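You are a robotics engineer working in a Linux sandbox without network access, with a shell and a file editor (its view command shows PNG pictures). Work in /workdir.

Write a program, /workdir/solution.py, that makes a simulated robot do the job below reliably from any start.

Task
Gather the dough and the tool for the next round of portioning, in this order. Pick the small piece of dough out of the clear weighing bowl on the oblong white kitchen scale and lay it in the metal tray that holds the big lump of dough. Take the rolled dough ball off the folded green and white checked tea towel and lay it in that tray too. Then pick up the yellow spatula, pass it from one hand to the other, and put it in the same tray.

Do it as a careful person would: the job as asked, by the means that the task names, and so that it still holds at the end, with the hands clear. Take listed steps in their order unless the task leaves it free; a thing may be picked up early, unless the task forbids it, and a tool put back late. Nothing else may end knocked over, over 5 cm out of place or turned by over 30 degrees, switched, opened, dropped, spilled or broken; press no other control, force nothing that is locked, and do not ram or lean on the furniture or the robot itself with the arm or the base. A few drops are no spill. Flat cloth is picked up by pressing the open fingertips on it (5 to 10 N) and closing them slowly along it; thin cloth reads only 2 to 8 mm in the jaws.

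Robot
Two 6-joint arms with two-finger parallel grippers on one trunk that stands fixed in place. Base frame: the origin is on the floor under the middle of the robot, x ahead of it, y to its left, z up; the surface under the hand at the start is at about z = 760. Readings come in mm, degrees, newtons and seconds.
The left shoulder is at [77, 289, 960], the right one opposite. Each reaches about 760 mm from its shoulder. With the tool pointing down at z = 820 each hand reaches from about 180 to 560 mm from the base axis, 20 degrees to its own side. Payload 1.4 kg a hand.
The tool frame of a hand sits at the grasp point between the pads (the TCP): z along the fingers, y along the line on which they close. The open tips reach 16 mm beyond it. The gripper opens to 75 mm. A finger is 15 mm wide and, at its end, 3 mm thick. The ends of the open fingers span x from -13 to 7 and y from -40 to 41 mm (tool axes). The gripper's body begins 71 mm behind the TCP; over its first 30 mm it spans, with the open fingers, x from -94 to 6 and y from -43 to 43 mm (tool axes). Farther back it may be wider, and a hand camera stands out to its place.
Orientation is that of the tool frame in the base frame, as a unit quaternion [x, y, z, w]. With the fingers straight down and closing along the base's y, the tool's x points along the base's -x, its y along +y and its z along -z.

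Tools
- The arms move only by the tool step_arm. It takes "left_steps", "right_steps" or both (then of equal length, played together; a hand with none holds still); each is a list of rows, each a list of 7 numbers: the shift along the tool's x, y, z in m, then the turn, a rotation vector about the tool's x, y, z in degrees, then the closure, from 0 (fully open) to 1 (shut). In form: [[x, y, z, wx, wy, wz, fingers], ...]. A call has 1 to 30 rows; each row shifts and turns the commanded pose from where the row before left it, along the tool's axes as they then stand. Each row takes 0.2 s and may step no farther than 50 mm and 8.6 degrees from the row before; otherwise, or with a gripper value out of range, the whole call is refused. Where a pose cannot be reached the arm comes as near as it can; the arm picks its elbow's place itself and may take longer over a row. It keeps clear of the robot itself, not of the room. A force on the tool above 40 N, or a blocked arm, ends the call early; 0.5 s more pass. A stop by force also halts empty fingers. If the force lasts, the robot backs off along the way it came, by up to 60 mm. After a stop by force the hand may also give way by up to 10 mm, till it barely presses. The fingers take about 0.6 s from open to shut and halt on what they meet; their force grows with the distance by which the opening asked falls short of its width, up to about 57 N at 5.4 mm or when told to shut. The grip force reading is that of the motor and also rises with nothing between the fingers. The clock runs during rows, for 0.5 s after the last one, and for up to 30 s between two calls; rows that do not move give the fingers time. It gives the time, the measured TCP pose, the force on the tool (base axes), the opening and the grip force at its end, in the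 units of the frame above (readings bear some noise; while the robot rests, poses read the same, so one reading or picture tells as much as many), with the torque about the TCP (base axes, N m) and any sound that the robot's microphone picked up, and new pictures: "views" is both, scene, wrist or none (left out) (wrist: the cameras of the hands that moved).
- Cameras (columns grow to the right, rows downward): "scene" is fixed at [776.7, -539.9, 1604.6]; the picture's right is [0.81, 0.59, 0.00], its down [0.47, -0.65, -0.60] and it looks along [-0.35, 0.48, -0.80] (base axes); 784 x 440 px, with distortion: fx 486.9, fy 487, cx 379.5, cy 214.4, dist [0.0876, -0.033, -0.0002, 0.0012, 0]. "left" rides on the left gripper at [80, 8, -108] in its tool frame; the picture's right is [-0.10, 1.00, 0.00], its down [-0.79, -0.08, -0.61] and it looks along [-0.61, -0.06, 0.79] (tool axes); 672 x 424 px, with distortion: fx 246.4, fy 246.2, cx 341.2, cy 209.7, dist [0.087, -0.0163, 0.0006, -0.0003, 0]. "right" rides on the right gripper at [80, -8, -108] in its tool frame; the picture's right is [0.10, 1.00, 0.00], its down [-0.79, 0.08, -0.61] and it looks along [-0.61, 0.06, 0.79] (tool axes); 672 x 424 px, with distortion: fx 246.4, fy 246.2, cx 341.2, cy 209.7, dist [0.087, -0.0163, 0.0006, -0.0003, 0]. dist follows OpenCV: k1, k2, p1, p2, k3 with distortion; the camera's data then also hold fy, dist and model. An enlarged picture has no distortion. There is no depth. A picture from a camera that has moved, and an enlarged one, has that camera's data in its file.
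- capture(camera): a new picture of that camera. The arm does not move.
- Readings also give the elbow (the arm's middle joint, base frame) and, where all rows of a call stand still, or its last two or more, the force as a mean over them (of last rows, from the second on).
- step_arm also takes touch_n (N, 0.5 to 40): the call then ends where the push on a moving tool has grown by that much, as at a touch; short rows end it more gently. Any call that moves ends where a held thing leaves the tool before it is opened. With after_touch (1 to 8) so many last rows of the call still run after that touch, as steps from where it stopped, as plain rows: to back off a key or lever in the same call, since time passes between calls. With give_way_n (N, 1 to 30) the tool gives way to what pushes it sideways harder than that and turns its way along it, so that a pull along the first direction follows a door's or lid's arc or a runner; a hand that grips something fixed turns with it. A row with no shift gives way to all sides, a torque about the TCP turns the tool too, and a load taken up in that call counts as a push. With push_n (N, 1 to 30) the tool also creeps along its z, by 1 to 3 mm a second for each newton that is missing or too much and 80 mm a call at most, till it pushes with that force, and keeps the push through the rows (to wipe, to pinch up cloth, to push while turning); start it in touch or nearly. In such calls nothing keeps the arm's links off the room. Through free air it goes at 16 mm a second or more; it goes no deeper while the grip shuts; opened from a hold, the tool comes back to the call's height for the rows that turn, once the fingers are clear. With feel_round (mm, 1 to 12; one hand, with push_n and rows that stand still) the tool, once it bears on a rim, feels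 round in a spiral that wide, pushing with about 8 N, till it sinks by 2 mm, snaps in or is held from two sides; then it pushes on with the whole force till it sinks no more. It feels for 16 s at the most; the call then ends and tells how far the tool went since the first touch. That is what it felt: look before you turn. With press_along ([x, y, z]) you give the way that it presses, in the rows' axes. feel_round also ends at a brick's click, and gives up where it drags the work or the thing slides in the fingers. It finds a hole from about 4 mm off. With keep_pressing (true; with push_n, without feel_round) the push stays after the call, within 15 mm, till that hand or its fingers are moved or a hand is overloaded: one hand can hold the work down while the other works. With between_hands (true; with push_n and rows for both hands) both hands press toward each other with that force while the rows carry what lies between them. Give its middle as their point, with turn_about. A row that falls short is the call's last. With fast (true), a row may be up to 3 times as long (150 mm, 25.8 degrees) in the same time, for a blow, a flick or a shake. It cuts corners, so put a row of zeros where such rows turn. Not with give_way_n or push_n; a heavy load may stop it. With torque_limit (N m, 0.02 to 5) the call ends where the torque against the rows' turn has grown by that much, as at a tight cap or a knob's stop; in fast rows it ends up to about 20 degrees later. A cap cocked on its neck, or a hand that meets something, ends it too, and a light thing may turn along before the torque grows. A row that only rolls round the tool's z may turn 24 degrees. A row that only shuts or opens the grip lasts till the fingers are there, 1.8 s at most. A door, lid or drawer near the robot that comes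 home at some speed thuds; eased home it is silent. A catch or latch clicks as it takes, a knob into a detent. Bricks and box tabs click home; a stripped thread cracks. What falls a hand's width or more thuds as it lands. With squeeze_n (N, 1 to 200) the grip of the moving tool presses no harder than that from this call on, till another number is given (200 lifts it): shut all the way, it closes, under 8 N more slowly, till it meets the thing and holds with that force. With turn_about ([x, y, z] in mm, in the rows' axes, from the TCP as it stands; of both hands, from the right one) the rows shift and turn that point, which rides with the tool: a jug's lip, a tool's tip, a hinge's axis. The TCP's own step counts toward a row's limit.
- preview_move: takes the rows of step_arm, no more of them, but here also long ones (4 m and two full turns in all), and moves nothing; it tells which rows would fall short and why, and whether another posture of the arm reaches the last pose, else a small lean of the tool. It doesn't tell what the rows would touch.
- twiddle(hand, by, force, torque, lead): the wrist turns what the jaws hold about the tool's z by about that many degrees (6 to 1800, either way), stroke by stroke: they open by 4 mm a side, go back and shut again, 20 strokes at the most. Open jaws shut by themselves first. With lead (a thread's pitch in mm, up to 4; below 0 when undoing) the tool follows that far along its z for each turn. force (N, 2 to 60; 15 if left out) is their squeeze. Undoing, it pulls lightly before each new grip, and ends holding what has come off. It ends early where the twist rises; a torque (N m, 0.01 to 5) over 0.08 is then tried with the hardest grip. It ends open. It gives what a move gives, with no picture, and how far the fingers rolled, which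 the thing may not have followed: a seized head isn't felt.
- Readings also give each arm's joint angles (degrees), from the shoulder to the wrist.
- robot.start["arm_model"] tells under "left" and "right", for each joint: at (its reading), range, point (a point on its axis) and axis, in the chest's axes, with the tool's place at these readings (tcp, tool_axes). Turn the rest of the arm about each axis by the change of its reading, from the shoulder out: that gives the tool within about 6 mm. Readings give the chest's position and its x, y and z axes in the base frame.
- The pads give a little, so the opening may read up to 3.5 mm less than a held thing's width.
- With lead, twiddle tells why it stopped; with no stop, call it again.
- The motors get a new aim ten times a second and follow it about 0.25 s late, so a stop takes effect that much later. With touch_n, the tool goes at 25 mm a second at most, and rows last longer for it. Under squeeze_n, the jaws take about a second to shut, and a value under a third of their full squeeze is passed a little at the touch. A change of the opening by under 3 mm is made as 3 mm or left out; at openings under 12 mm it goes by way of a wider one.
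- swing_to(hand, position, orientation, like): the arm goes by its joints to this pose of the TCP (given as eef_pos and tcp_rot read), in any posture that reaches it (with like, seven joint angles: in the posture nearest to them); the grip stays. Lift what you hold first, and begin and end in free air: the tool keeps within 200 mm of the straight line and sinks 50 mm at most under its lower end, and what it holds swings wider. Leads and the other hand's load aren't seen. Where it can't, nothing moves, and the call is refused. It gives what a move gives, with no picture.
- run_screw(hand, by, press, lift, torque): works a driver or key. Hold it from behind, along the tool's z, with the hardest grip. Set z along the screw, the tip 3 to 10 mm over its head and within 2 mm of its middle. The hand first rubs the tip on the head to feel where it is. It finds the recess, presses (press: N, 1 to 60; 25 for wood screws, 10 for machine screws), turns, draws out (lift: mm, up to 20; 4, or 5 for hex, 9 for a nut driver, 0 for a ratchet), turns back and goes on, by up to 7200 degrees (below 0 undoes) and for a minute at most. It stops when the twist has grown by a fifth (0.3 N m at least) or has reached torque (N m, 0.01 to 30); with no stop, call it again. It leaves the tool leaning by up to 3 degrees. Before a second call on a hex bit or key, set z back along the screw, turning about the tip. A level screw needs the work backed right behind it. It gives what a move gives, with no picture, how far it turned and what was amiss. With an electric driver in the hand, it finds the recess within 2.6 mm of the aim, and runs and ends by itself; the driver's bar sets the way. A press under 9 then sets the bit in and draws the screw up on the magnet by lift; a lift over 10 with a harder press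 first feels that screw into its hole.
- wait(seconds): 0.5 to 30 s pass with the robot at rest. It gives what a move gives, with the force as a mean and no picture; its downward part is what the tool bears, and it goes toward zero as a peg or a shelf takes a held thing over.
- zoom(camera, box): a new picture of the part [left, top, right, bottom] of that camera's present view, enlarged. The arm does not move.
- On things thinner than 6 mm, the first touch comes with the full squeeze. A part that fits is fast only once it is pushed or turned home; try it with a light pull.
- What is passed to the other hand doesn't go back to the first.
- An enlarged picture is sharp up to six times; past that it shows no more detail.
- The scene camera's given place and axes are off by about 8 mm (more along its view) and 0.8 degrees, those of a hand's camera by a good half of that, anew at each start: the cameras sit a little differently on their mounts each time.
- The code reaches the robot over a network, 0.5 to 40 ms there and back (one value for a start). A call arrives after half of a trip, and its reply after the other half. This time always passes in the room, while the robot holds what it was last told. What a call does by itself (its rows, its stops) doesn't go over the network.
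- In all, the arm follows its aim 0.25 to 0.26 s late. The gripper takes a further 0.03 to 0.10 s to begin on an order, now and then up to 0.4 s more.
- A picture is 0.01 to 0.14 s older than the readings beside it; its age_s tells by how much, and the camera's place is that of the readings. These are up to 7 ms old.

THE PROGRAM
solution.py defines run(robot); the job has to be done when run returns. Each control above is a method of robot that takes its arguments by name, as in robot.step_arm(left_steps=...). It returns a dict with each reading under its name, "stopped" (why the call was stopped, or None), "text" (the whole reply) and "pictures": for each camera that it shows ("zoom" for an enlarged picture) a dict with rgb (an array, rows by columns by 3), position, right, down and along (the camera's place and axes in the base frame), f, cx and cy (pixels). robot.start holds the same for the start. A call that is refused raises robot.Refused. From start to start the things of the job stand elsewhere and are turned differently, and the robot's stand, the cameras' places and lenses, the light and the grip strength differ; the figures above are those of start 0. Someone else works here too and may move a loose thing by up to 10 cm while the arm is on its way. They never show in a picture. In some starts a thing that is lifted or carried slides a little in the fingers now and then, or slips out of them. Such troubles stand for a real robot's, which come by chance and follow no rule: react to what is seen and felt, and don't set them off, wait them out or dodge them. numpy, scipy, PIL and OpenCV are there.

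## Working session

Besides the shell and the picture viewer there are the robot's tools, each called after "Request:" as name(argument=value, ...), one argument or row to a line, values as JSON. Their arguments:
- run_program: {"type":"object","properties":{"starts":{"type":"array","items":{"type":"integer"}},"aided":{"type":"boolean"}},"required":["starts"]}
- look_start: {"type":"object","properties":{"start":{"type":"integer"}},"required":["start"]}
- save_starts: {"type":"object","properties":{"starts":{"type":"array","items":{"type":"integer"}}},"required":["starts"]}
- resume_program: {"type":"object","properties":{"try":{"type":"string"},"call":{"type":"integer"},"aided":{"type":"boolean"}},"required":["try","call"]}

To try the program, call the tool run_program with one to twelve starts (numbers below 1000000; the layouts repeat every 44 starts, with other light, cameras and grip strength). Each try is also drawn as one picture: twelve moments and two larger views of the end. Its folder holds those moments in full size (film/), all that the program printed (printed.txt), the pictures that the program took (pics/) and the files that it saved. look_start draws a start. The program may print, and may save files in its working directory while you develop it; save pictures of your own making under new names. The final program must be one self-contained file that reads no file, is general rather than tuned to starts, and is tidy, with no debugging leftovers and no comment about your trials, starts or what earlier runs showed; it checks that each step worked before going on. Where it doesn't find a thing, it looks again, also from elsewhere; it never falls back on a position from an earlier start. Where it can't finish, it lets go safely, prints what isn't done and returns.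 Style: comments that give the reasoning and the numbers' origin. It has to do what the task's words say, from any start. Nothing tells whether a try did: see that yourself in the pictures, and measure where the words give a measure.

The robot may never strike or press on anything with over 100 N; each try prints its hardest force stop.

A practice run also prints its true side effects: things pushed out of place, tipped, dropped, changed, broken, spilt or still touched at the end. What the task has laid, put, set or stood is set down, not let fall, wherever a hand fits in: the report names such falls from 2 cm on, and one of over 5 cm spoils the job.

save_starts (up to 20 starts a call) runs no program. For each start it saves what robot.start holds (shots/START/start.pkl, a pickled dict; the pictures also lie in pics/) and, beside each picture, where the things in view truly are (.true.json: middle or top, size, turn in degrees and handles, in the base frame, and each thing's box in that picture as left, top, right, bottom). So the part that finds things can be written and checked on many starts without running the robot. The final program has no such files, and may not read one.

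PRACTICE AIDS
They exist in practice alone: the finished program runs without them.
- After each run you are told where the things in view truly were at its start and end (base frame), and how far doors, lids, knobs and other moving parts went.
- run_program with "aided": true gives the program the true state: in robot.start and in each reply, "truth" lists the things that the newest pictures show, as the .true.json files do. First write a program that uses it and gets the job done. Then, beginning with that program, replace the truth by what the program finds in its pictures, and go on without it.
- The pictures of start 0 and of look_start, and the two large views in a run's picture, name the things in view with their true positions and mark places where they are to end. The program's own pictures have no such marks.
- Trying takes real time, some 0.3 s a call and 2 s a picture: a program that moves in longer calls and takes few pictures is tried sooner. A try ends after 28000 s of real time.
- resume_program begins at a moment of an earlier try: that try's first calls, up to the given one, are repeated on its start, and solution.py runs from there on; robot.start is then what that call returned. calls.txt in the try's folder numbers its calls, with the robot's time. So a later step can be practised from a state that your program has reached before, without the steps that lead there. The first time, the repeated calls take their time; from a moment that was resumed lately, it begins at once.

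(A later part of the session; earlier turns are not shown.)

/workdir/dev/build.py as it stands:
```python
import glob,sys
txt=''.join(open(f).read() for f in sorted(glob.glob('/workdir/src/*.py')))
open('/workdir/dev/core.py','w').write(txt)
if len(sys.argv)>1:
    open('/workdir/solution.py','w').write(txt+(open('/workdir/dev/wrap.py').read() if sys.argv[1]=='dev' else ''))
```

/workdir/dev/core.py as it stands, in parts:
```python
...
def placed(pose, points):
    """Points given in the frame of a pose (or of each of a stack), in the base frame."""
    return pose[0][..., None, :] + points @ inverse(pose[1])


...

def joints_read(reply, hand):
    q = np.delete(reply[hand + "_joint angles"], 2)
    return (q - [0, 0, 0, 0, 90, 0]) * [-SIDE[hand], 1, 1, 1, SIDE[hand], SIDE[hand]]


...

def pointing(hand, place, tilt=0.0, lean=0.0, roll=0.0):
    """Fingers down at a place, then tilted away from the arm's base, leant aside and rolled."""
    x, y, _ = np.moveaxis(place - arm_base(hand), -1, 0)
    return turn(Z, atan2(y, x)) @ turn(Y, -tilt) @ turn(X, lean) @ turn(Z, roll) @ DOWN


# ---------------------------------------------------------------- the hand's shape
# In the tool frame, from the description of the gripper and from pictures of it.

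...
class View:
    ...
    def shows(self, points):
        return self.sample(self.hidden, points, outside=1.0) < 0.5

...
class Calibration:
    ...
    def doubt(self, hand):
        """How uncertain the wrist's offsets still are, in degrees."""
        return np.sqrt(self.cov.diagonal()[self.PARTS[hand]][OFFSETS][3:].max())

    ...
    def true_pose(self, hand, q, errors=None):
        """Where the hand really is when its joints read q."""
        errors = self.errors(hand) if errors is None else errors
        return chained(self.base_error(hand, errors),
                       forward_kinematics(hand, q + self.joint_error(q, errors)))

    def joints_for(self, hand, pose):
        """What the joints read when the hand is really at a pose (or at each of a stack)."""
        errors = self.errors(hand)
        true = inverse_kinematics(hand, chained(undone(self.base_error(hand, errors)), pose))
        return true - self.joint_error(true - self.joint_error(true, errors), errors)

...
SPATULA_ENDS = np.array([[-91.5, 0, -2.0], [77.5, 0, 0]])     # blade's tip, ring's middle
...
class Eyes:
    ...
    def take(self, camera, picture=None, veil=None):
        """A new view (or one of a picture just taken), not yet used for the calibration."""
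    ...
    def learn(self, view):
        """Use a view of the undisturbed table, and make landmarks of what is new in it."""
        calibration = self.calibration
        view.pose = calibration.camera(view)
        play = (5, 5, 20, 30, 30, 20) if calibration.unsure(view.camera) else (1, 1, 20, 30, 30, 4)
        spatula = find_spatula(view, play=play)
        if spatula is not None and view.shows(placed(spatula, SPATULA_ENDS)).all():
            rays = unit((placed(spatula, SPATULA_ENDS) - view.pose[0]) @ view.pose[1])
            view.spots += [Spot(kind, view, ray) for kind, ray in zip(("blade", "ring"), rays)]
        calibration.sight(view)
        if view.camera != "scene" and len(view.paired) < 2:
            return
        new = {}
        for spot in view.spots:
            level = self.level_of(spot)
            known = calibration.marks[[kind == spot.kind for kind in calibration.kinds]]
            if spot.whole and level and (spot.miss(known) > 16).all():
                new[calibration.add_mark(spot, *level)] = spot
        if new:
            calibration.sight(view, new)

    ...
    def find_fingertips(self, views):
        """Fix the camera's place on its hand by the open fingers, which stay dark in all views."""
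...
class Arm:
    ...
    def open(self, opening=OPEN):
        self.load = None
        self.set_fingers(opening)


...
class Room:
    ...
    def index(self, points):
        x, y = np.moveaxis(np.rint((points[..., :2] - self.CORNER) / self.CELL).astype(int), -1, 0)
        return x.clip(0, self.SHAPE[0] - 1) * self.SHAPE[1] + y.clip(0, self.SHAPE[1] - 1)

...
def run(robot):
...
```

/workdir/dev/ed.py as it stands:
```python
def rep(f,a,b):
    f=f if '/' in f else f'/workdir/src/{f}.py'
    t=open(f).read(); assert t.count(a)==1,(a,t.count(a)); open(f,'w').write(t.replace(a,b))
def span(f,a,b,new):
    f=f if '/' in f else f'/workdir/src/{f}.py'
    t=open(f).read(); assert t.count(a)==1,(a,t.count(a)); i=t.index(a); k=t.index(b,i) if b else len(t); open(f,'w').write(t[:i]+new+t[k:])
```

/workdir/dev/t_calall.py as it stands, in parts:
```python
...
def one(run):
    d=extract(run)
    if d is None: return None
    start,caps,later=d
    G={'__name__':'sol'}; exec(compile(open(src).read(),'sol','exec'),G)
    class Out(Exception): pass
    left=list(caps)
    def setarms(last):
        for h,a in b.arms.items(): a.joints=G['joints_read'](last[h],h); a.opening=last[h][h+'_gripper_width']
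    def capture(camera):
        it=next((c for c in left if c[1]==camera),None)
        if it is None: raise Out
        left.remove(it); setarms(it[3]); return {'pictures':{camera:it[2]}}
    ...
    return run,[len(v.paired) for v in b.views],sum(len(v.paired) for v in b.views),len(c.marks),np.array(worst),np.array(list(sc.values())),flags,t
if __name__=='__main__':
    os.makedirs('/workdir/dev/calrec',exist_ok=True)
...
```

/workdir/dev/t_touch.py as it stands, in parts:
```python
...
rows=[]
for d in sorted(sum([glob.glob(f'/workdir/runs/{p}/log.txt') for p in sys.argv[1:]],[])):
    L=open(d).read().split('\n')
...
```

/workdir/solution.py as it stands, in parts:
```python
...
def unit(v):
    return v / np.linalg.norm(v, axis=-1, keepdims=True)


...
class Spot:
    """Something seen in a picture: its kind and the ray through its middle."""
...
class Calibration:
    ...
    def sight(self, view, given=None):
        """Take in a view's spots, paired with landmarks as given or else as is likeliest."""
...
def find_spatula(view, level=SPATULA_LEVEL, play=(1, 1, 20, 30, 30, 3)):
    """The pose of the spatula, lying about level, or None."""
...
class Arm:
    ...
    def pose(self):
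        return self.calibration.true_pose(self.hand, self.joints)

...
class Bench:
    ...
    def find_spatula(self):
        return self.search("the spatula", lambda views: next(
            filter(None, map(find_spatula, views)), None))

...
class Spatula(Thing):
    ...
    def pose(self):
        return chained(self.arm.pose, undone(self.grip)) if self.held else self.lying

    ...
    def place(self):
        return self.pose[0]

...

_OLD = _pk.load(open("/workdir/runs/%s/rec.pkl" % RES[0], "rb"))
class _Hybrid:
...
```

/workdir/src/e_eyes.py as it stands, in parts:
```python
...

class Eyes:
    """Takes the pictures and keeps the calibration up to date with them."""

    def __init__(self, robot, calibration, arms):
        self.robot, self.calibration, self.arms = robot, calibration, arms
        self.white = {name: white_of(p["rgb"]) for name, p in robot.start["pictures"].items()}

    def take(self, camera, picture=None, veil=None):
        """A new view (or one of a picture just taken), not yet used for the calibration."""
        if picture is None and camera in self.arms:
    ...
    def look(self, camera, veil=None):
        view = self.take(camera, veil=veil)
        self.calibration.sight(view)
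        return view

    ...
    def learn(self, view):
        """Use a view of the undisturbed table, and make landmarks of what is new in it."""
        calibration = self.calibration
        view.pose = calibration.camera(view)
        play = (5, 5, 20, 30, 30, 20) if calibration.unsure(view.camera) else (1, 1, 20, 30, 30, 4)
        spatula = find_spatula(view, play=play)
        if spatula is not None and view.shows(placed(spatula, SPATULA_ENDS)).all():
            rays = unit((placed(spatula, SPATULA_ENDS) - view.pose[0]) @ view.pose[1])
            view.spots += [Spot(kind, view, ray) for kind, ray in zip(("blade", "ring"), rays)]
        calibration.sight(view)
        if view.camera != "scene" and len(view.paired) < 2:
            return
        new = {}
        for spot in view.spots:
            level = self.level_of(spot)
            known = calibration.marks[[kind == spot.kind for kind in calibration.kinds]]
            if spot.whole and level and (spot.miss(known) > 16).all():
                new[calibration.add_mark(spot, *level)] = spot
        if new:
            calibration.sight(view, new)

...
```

View /workdir/dev/m2.png

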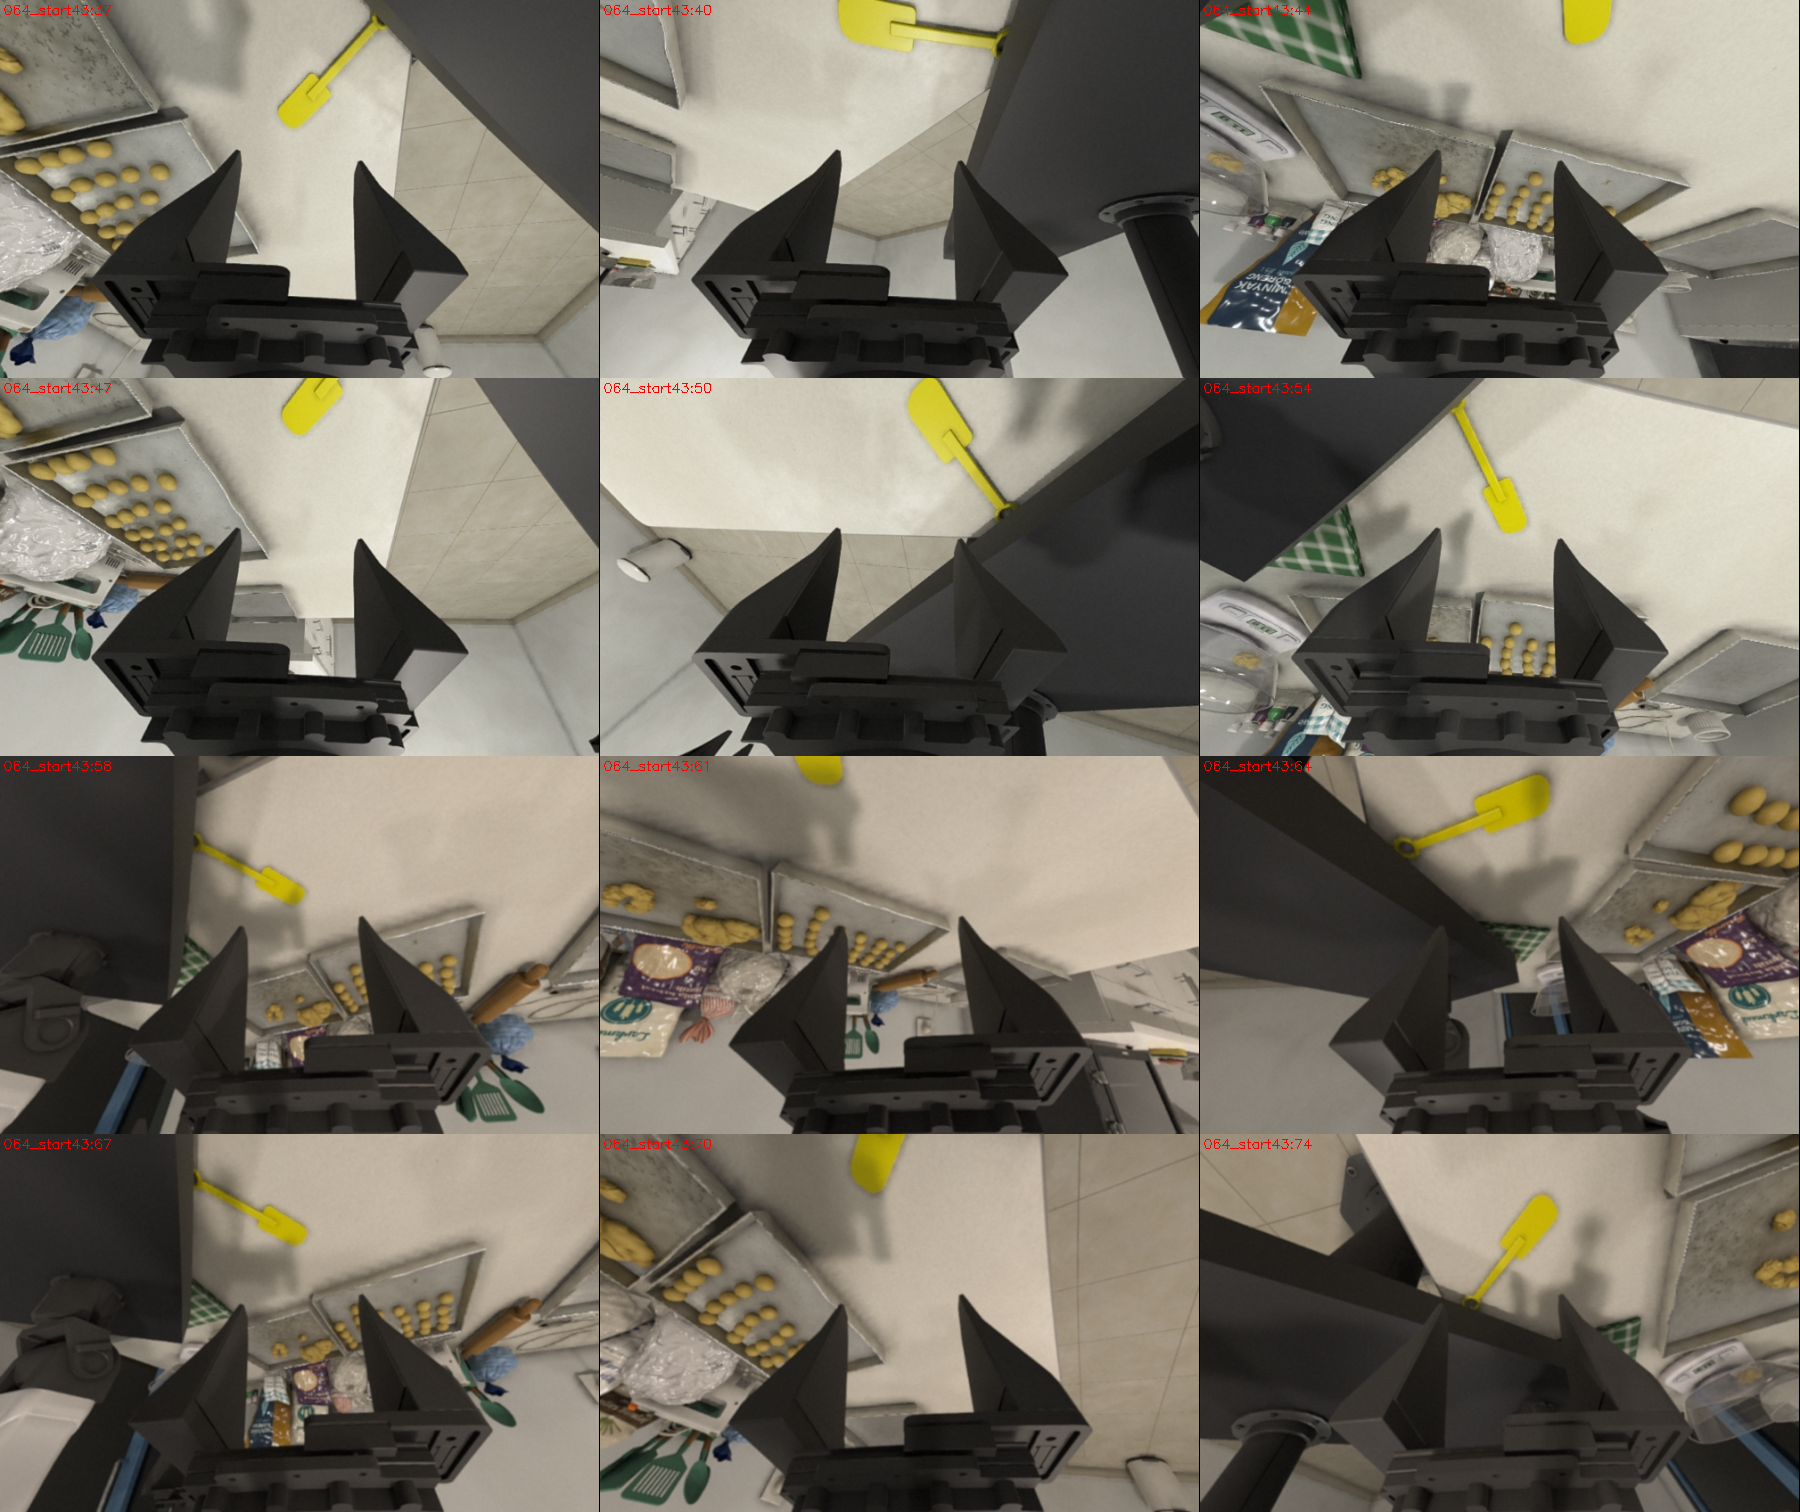

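```bash
cd /workdir; python dev/build.py; cp dev/core.py /tmp/core_old.py; cat > /tmp/e.py <<'E'
from ed import *
rep('e_eyes','''        if spatula is not None and view.shows(placed(spatula, SPATULA_ENDS)).all():
''','''        # The beam may hide one end, but three quarters of its length tell where that is.
        if spatula and view.shows(placed(spatula, np.linspace(*SPATULA_ENDS, 20))).mean() >= 0.75:
''')
E
cd dev; PYTHONPATH=. python /tmp/e.py; cd ..; awk 'length>100' src/*.py; python dev/build.py; nproc
cat > dev/t_cal2.py <<'E'
import sys,pickle,glob,re,numpy as np
from multiprocessing import Pool
def load(f):
    G={'__name__':'sol'}; exec(compile(open(f).read(),'sol','exec'),G); return G
GS=[load('/tmp/core_old.py'),load('/workdir/dev/core.py')]
def cal(G,rec,last):
    class R: start=rec[0][2]
    B=G['Bench'](R()); views={'left':[B.first['left']],'right':[B.first['right']]}; out={'left':[],'right':[]}
    for n in range(1,last+1):
        name,k,r=rec[n]
        if name!='capture':
            for h,a in B.arms.items():
                if h+'_joint angles' in r: a.joints=G['joints_read'](r,h)
            continue
        c=k['camera']; v=B.eyes.take(c,r['pictures'][c])
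        if c=='scene': B.eyes.learn(v); sc='blade' in B.calibration.kinds; continue
        views[c].append(v)
        if len(views[c])==4:
            B.eyes.find_fingertips(views[c])
            for w in sorted(views[c],key=lambda v:-sum(s.whole for s in v.spots)): B.eyes.learn(w); out[c].append(len(w.paired))
        elif len(views[c])>4: B.eyes.learn(v); out[c].append(len(v.paired))
    return B,out,sc
def one(run):
    try:
        rec=pickle.load(open(run+'/rec.pkl','rb'))
        last=max(int(l[1:l.index(']')]) for l in open(run+'/log.txt') if ' learn (' in l)
    except Exception as e: return None
    if 'truth' not in rec[0][2] and not run.endswith('063_start43'): pass
    res=[cal(G,rec,last) for G in GS]
    G=GS[0]; s=run[5:]+' L%d '%(int(run.split('start')[1])%44); worst=0
    for h in ('left','right'):
        p=np.array([330,150*G['SIDE'][h],780.]); q=res[0][0].calibration.joints_for(h,(p,G['pointing'](h,p)))
        d=res[1][0].calibration.true_pose(h,q)[0]-res[0][0].calibration.true_pose(h,q)[0]
        worst=max(worst,np.linalg.norm(d))
        s+=' %s d%.1f %s->%s doubt %.2f->%.2f |'%(h[0],np.linalg.norm(d),res[0][1][h],res[1][1][h],res[0][0].calibration.doubt(h),res[1][0].calibration.doubt(h))
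    return worst,s+' scene %d->%d'%(res[0][2],res[1][2])
if __name__=='__main__':
    runs={}
    for r in sorted(glob.glob('runs/0[45]*_start*')+glob.glob('runs/06[34]*_start*')):
        try:
            if 'RES=' in open(r+'/solution.py').read(): continue
            open(r+'/rec.pkl')
        except Exception: continue
        runs[r.split('start')[1]+('x' if '063' in r else '')]=r
    R=[r for r in Pool(4).map(one,runs.values(),1) if r]
    R.sort(reverse=True); print(len(R),np.percentile([r[0] for r in R],[50,75,90,100]))
    for r in R[:22]: print(r[1])
E
time OMP_NUM_THREADS=1 OPENBLAS_NUM_THREADS=1 python dev/t_cal2.py
```

```text
2
82 [ 0.54619789  1.38022274  2.53404558 26.42298492]
063_start43 L43  l d26.4 [0, 0, 0, 0, 0, 0, 0]->[0, 4, 3, 3, 6, 1, 10] doubt 3.53->1.03 | r d6.2 [11, 8, 5, 4]->[11, 8, 5, 4] doubt 1.02->1.01 | scene 0->1
064_start43 L43  l d8.3 [0, 0, 0, 0, 0, 0, 7, 0, 0, 4, 4, 0, 4]->[0, 4, 0, 3, 6, 1, 11, 4, 0, 4, 6, 1, 4] doubt 1.28->0.95 | r d4.2 [11, 8, 5, 4, 4, 0, 8, 3, 0, 4]->[11, 8, 5, 4, 6, 0, 8, 3, 2, 6] doubt 1.00->0.95 | scene 0->1
054_start285 L21  l d1.7 [23, 17, 18, 13]->[23, 16, 18, 13] doubt 0.84->0.84 | r d4.4 [15, 15, 16, 15]->[15, 17, 16, 15] doubt 0.89->0.86 | scene 1->1
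058_start342 L34  l d3.6 [0, 0, 5, 0, 6, 7]->[7, 5, 7, 4, 7, 8] doubt 1.18->0.88 | r d2.8 [20, 14, 11, 10]->[20, 16, 13, 10] doubt 1.02->0.96 | scene 1->1
064_start298 L34  l d3.0 [0, 0, 0, 0, 5, 5, 9]->[6, 5, 6, 0, 6, 7, 11] doubt 1.19->0.92 | r d2.6 [16, 19, 11, 10]->[16, 19, 13, 10] doubt 0.94->0.90 | scene 0->0
058_start303 L39  l d2.9 [0, 0, 4, 5, 5, 7]->[6, 3, 5, 5, 7, 7] doubt 1.02->0.90 | r d1.7 [11, 12, 9, 5]->[11, 12, 9, 5] doubt 1.02->1.02 | scene 1->1
047_start79 L35  l d2.7 [29, 20, 19, 17]->[31, 22, 19, 17] doubt 1.03->1.00 | r d0.6 [22, 18, 16, 19]->[22, 18, 16, 19] doubt 0.87->0.87 | scene 1->1
047_start58 L14  l d1.6 [28, 15, 12, 14]->[28, 17, 12, 14] doubt 0.92->0.91 | r d2.7 [16, 16, 15, 13]->[16, 16, 15, 15] doubt 0.92->0.91 | scene 1->1
040_start83 L39  l d2.5 [0, 6, 4, 0, 12, 7]->[7, 6, 5, 4, 12, 7] doubt 1.05->0.82 | r d1.5 [13, 9, 10, 4]->[0, 9, 9, 4] doubt 0.89->0.99 | scene 1->0
040_start26 L26  l d1.3 [32, 18, 18, 22]->[32, 18, 18, 22] doubt 0.91->0.90 | r d2.5 [24, 20, 18, 17]->[24, 20, 20, 17] doubt 0.93->0.92 | scene 1->1
064_start210 L34  l d2.4 [0, 0, 0, 0, 5, 0, 11, 3, 0, 11, 7, 3, 6]->[5, 0, 6, 3, 6, 2, 12, 3, 0, 11, 11, 3, 6] doubt 0.75->0.70 | r d1.5 [14, 15, 11, 9, 3, 6, 10, 5, 2, 5]->[14, 15, 13, 9, 5, 6, 10, 7, 2, 7] doubt 0.87->0.80 | scene 0->0
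054_start277 L13  l d1.3 [28, 19, 16, 17]->[28, 21, 16, 19] doubt 0.95->0.95 | r d2.1 [21, 18, 14, 13]->[21, 18, 14, 13] doubt 0.99->0.99 | scene 1->1
054_start279 L15  l d0.9 [29, 17, 14, 16]->[29, 17, 14, 18] doubt 0.96->0.95 | r d2.1 [20, 17, 17, 14]->[21, 17, 18, 16] doubt 0.91->0.89 | scene 1->1
048_start166 L34  l d2.0 [0, 5, 4, 0, 10, 5]->[7, 5, 4, 3, 10, 7] doubt 1.07->0.97 | r d0.6 [17, 13, 11, 7]->[17, 13, 11, 7] doubt 1.01->1.00 | scene 1->1
048_start127 L39  l d1.7 [0, 7, 4, 3, 10, 7]->[5, 7, 4, 5, 10, 7] doubt 0.93->0.85 | r d1.4 [21, 15, 14, 10]->[21, 15, 14, 10] doubt 0.96->0.92 | scene 0->1
055_start290 L26  l d1.0 [26, 16, 20, 17]->[26, 16, 20, 17] doubt 0.90->0.89 | r d1.6 [19, 15, 16, 14]->[21, 15, 18, 16] doubt 0.83->0.80 | scene 1->1
043_start69 L25  l d0.6 [34, 22, 18, 17]->[34, 24, 18, 19] doubt 0.85->0.85 | r d1.6 [17, 18, 14, 15]->[19, 18, 15, 15] doubt 0.95->0.93 | scene 1->1
047_start93 L5  l d1.3 [13, 16, 15, 11]->[13, 16, 15, 13] doubt 0.89->0.86 | r d1.6 [16, 12, 11, 11]->[18, 12, 13, 13] doubt 1.06->1.01 | scene 1->1
049_start264 L0  l d1.5 [29, 15, 15, 15]->[29, 15, 15, 17] doubt 0.95->0.93 | r d1.1 [19, 18, 14, 14]->[21, 18, 16, 14] doubt 0.97->0.95 | scene 1->1
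055_start294 L30  l d1.0 [22, 22, 18, 12]->[22, 22, 18, 12] doubt 0.90->0.90 | r d1.5 [20, 17, 14, 12]->[20, 19, 16, 12] doubt 0.91->0.90 | scene 1->1
049_start270 L6  l d0.9 [27, 25, 18, 12]->[27, 25, 20, 12] doubt 0.95->0.94 | r d1.4 [20, 16, 17, 9]->[20, 16, 17, 9] doubt 0.92->0.92 | scene 1->1
054_start276 L12  l d0.3 [22, 23, 17, 10]->[22, 23, 19, 10] doubt 0.94->0.93 | r d1.4 [20, 18, 15, 15]->[20, 18, 15, 15] doubt 0.98->0.98 | scene 1->1
real	4m21.472s
user	8m25.699s
sys	0m4.727s
```

```bash
cd /workdir; cat > /tmp/e.py <<'E'
from ed import *
span('e_eyes','''        spatula = find_spatula(view, play=play)''','''        calibration.sight(view)
        if view.camera != "scene" and len''','''        view.spots += spatula_ends(view, play)
''')
rep('e_eyes','''class Eyes:
''','''def spatula_ends(view, play):
    """Spots at its ends. The beam may hide one, but three quarters of the length tell its place."""
    if (pose := find_spatula(view, play=play)) is None:
        return []
    line = placed(pose, np.linspace(*SPATULA_ENDS, 20))
    shown, rays = view.shows(line), unit((line - view.pose[0]) @ view.pose[1])
    if shown.mean() < 0.75 and not (shown[0] and shown[-1]):
        return []
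    return [Spot("blade", view, rays[0]), Spot("ring", view, rays[-1])]


class Eyes:
''')
E
cd dev; PYTHONPATH=. python /tmp/e.py; cd ..; awk 'length>100' src/*.py; sed -n '/def learn/,/@staticmethod/p' src/e_eyes.py; python dev/build.py; cat > /tmp/t.py <<'E'
import sys; sys.path.insert(0,'dev')
import t_cal2
for r in ('runs/063_start43','runs/040_start83'): print(t_cal2.one(r))
E
python /tmp/t.py; python dev/build.py final; cp -r src src_bak9; cp solution.py final_v2.py; python -m pyflakes solution.py 2>&1 | head
```

```text
    def learn(self, view):
        """Use a view of the undisturbed table, and make landmarks of what is new in it."""
        calibration = self.calibration
        view.pose = calibration.camera(view)
        play = (5, 5, 20, 30, 30, 20) if calibration.unsure(view.camera) else (1, 1, 20, 30, 30, 4)
        view.spots += spatula_ends(view, play)
        calibration.sight(view)
        if view.camera != "scene" and len(view.paired) < 2:
            return
        new = {}
        for spot in view.spots:
            level = self.level_of(spot)
            known = calibration.marks[[kind == spot.kind for kind in calibration.kinds]]
            if spot.whole and level and (spot.miss(known) > 16).all():
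                new[calibration.add_mark(spot, *level)] = spot
        if new:
            calibration.sight(view, new)

    @staticmethod
(np.float64(26.422984922195983), '063_start43 L43  l d26.4 [0, 0, 0, 0, 0, 0, 0]->[0, 4, 3, 3, 6, 1, 10] doubt 3.53->1.03 | r d6.2 [11, 8, 5, 4]->[11, 8, 5, 4] doubt 1.02->1.01 | scene 0->1')
(np.float64(2.920232798584595), '040_start83 L39  l d2.9 [0, 6, 4, 0, 12, 7]->[7, 6, 5, 4, 12, 7] doubt 1.05->0.81 | r d1.6 [13, 9, 10, 4]->[13, 9, 10, 4] doubt 0.89->0.89 | scene 1->1')
python3.13: No module named pyflakes
```

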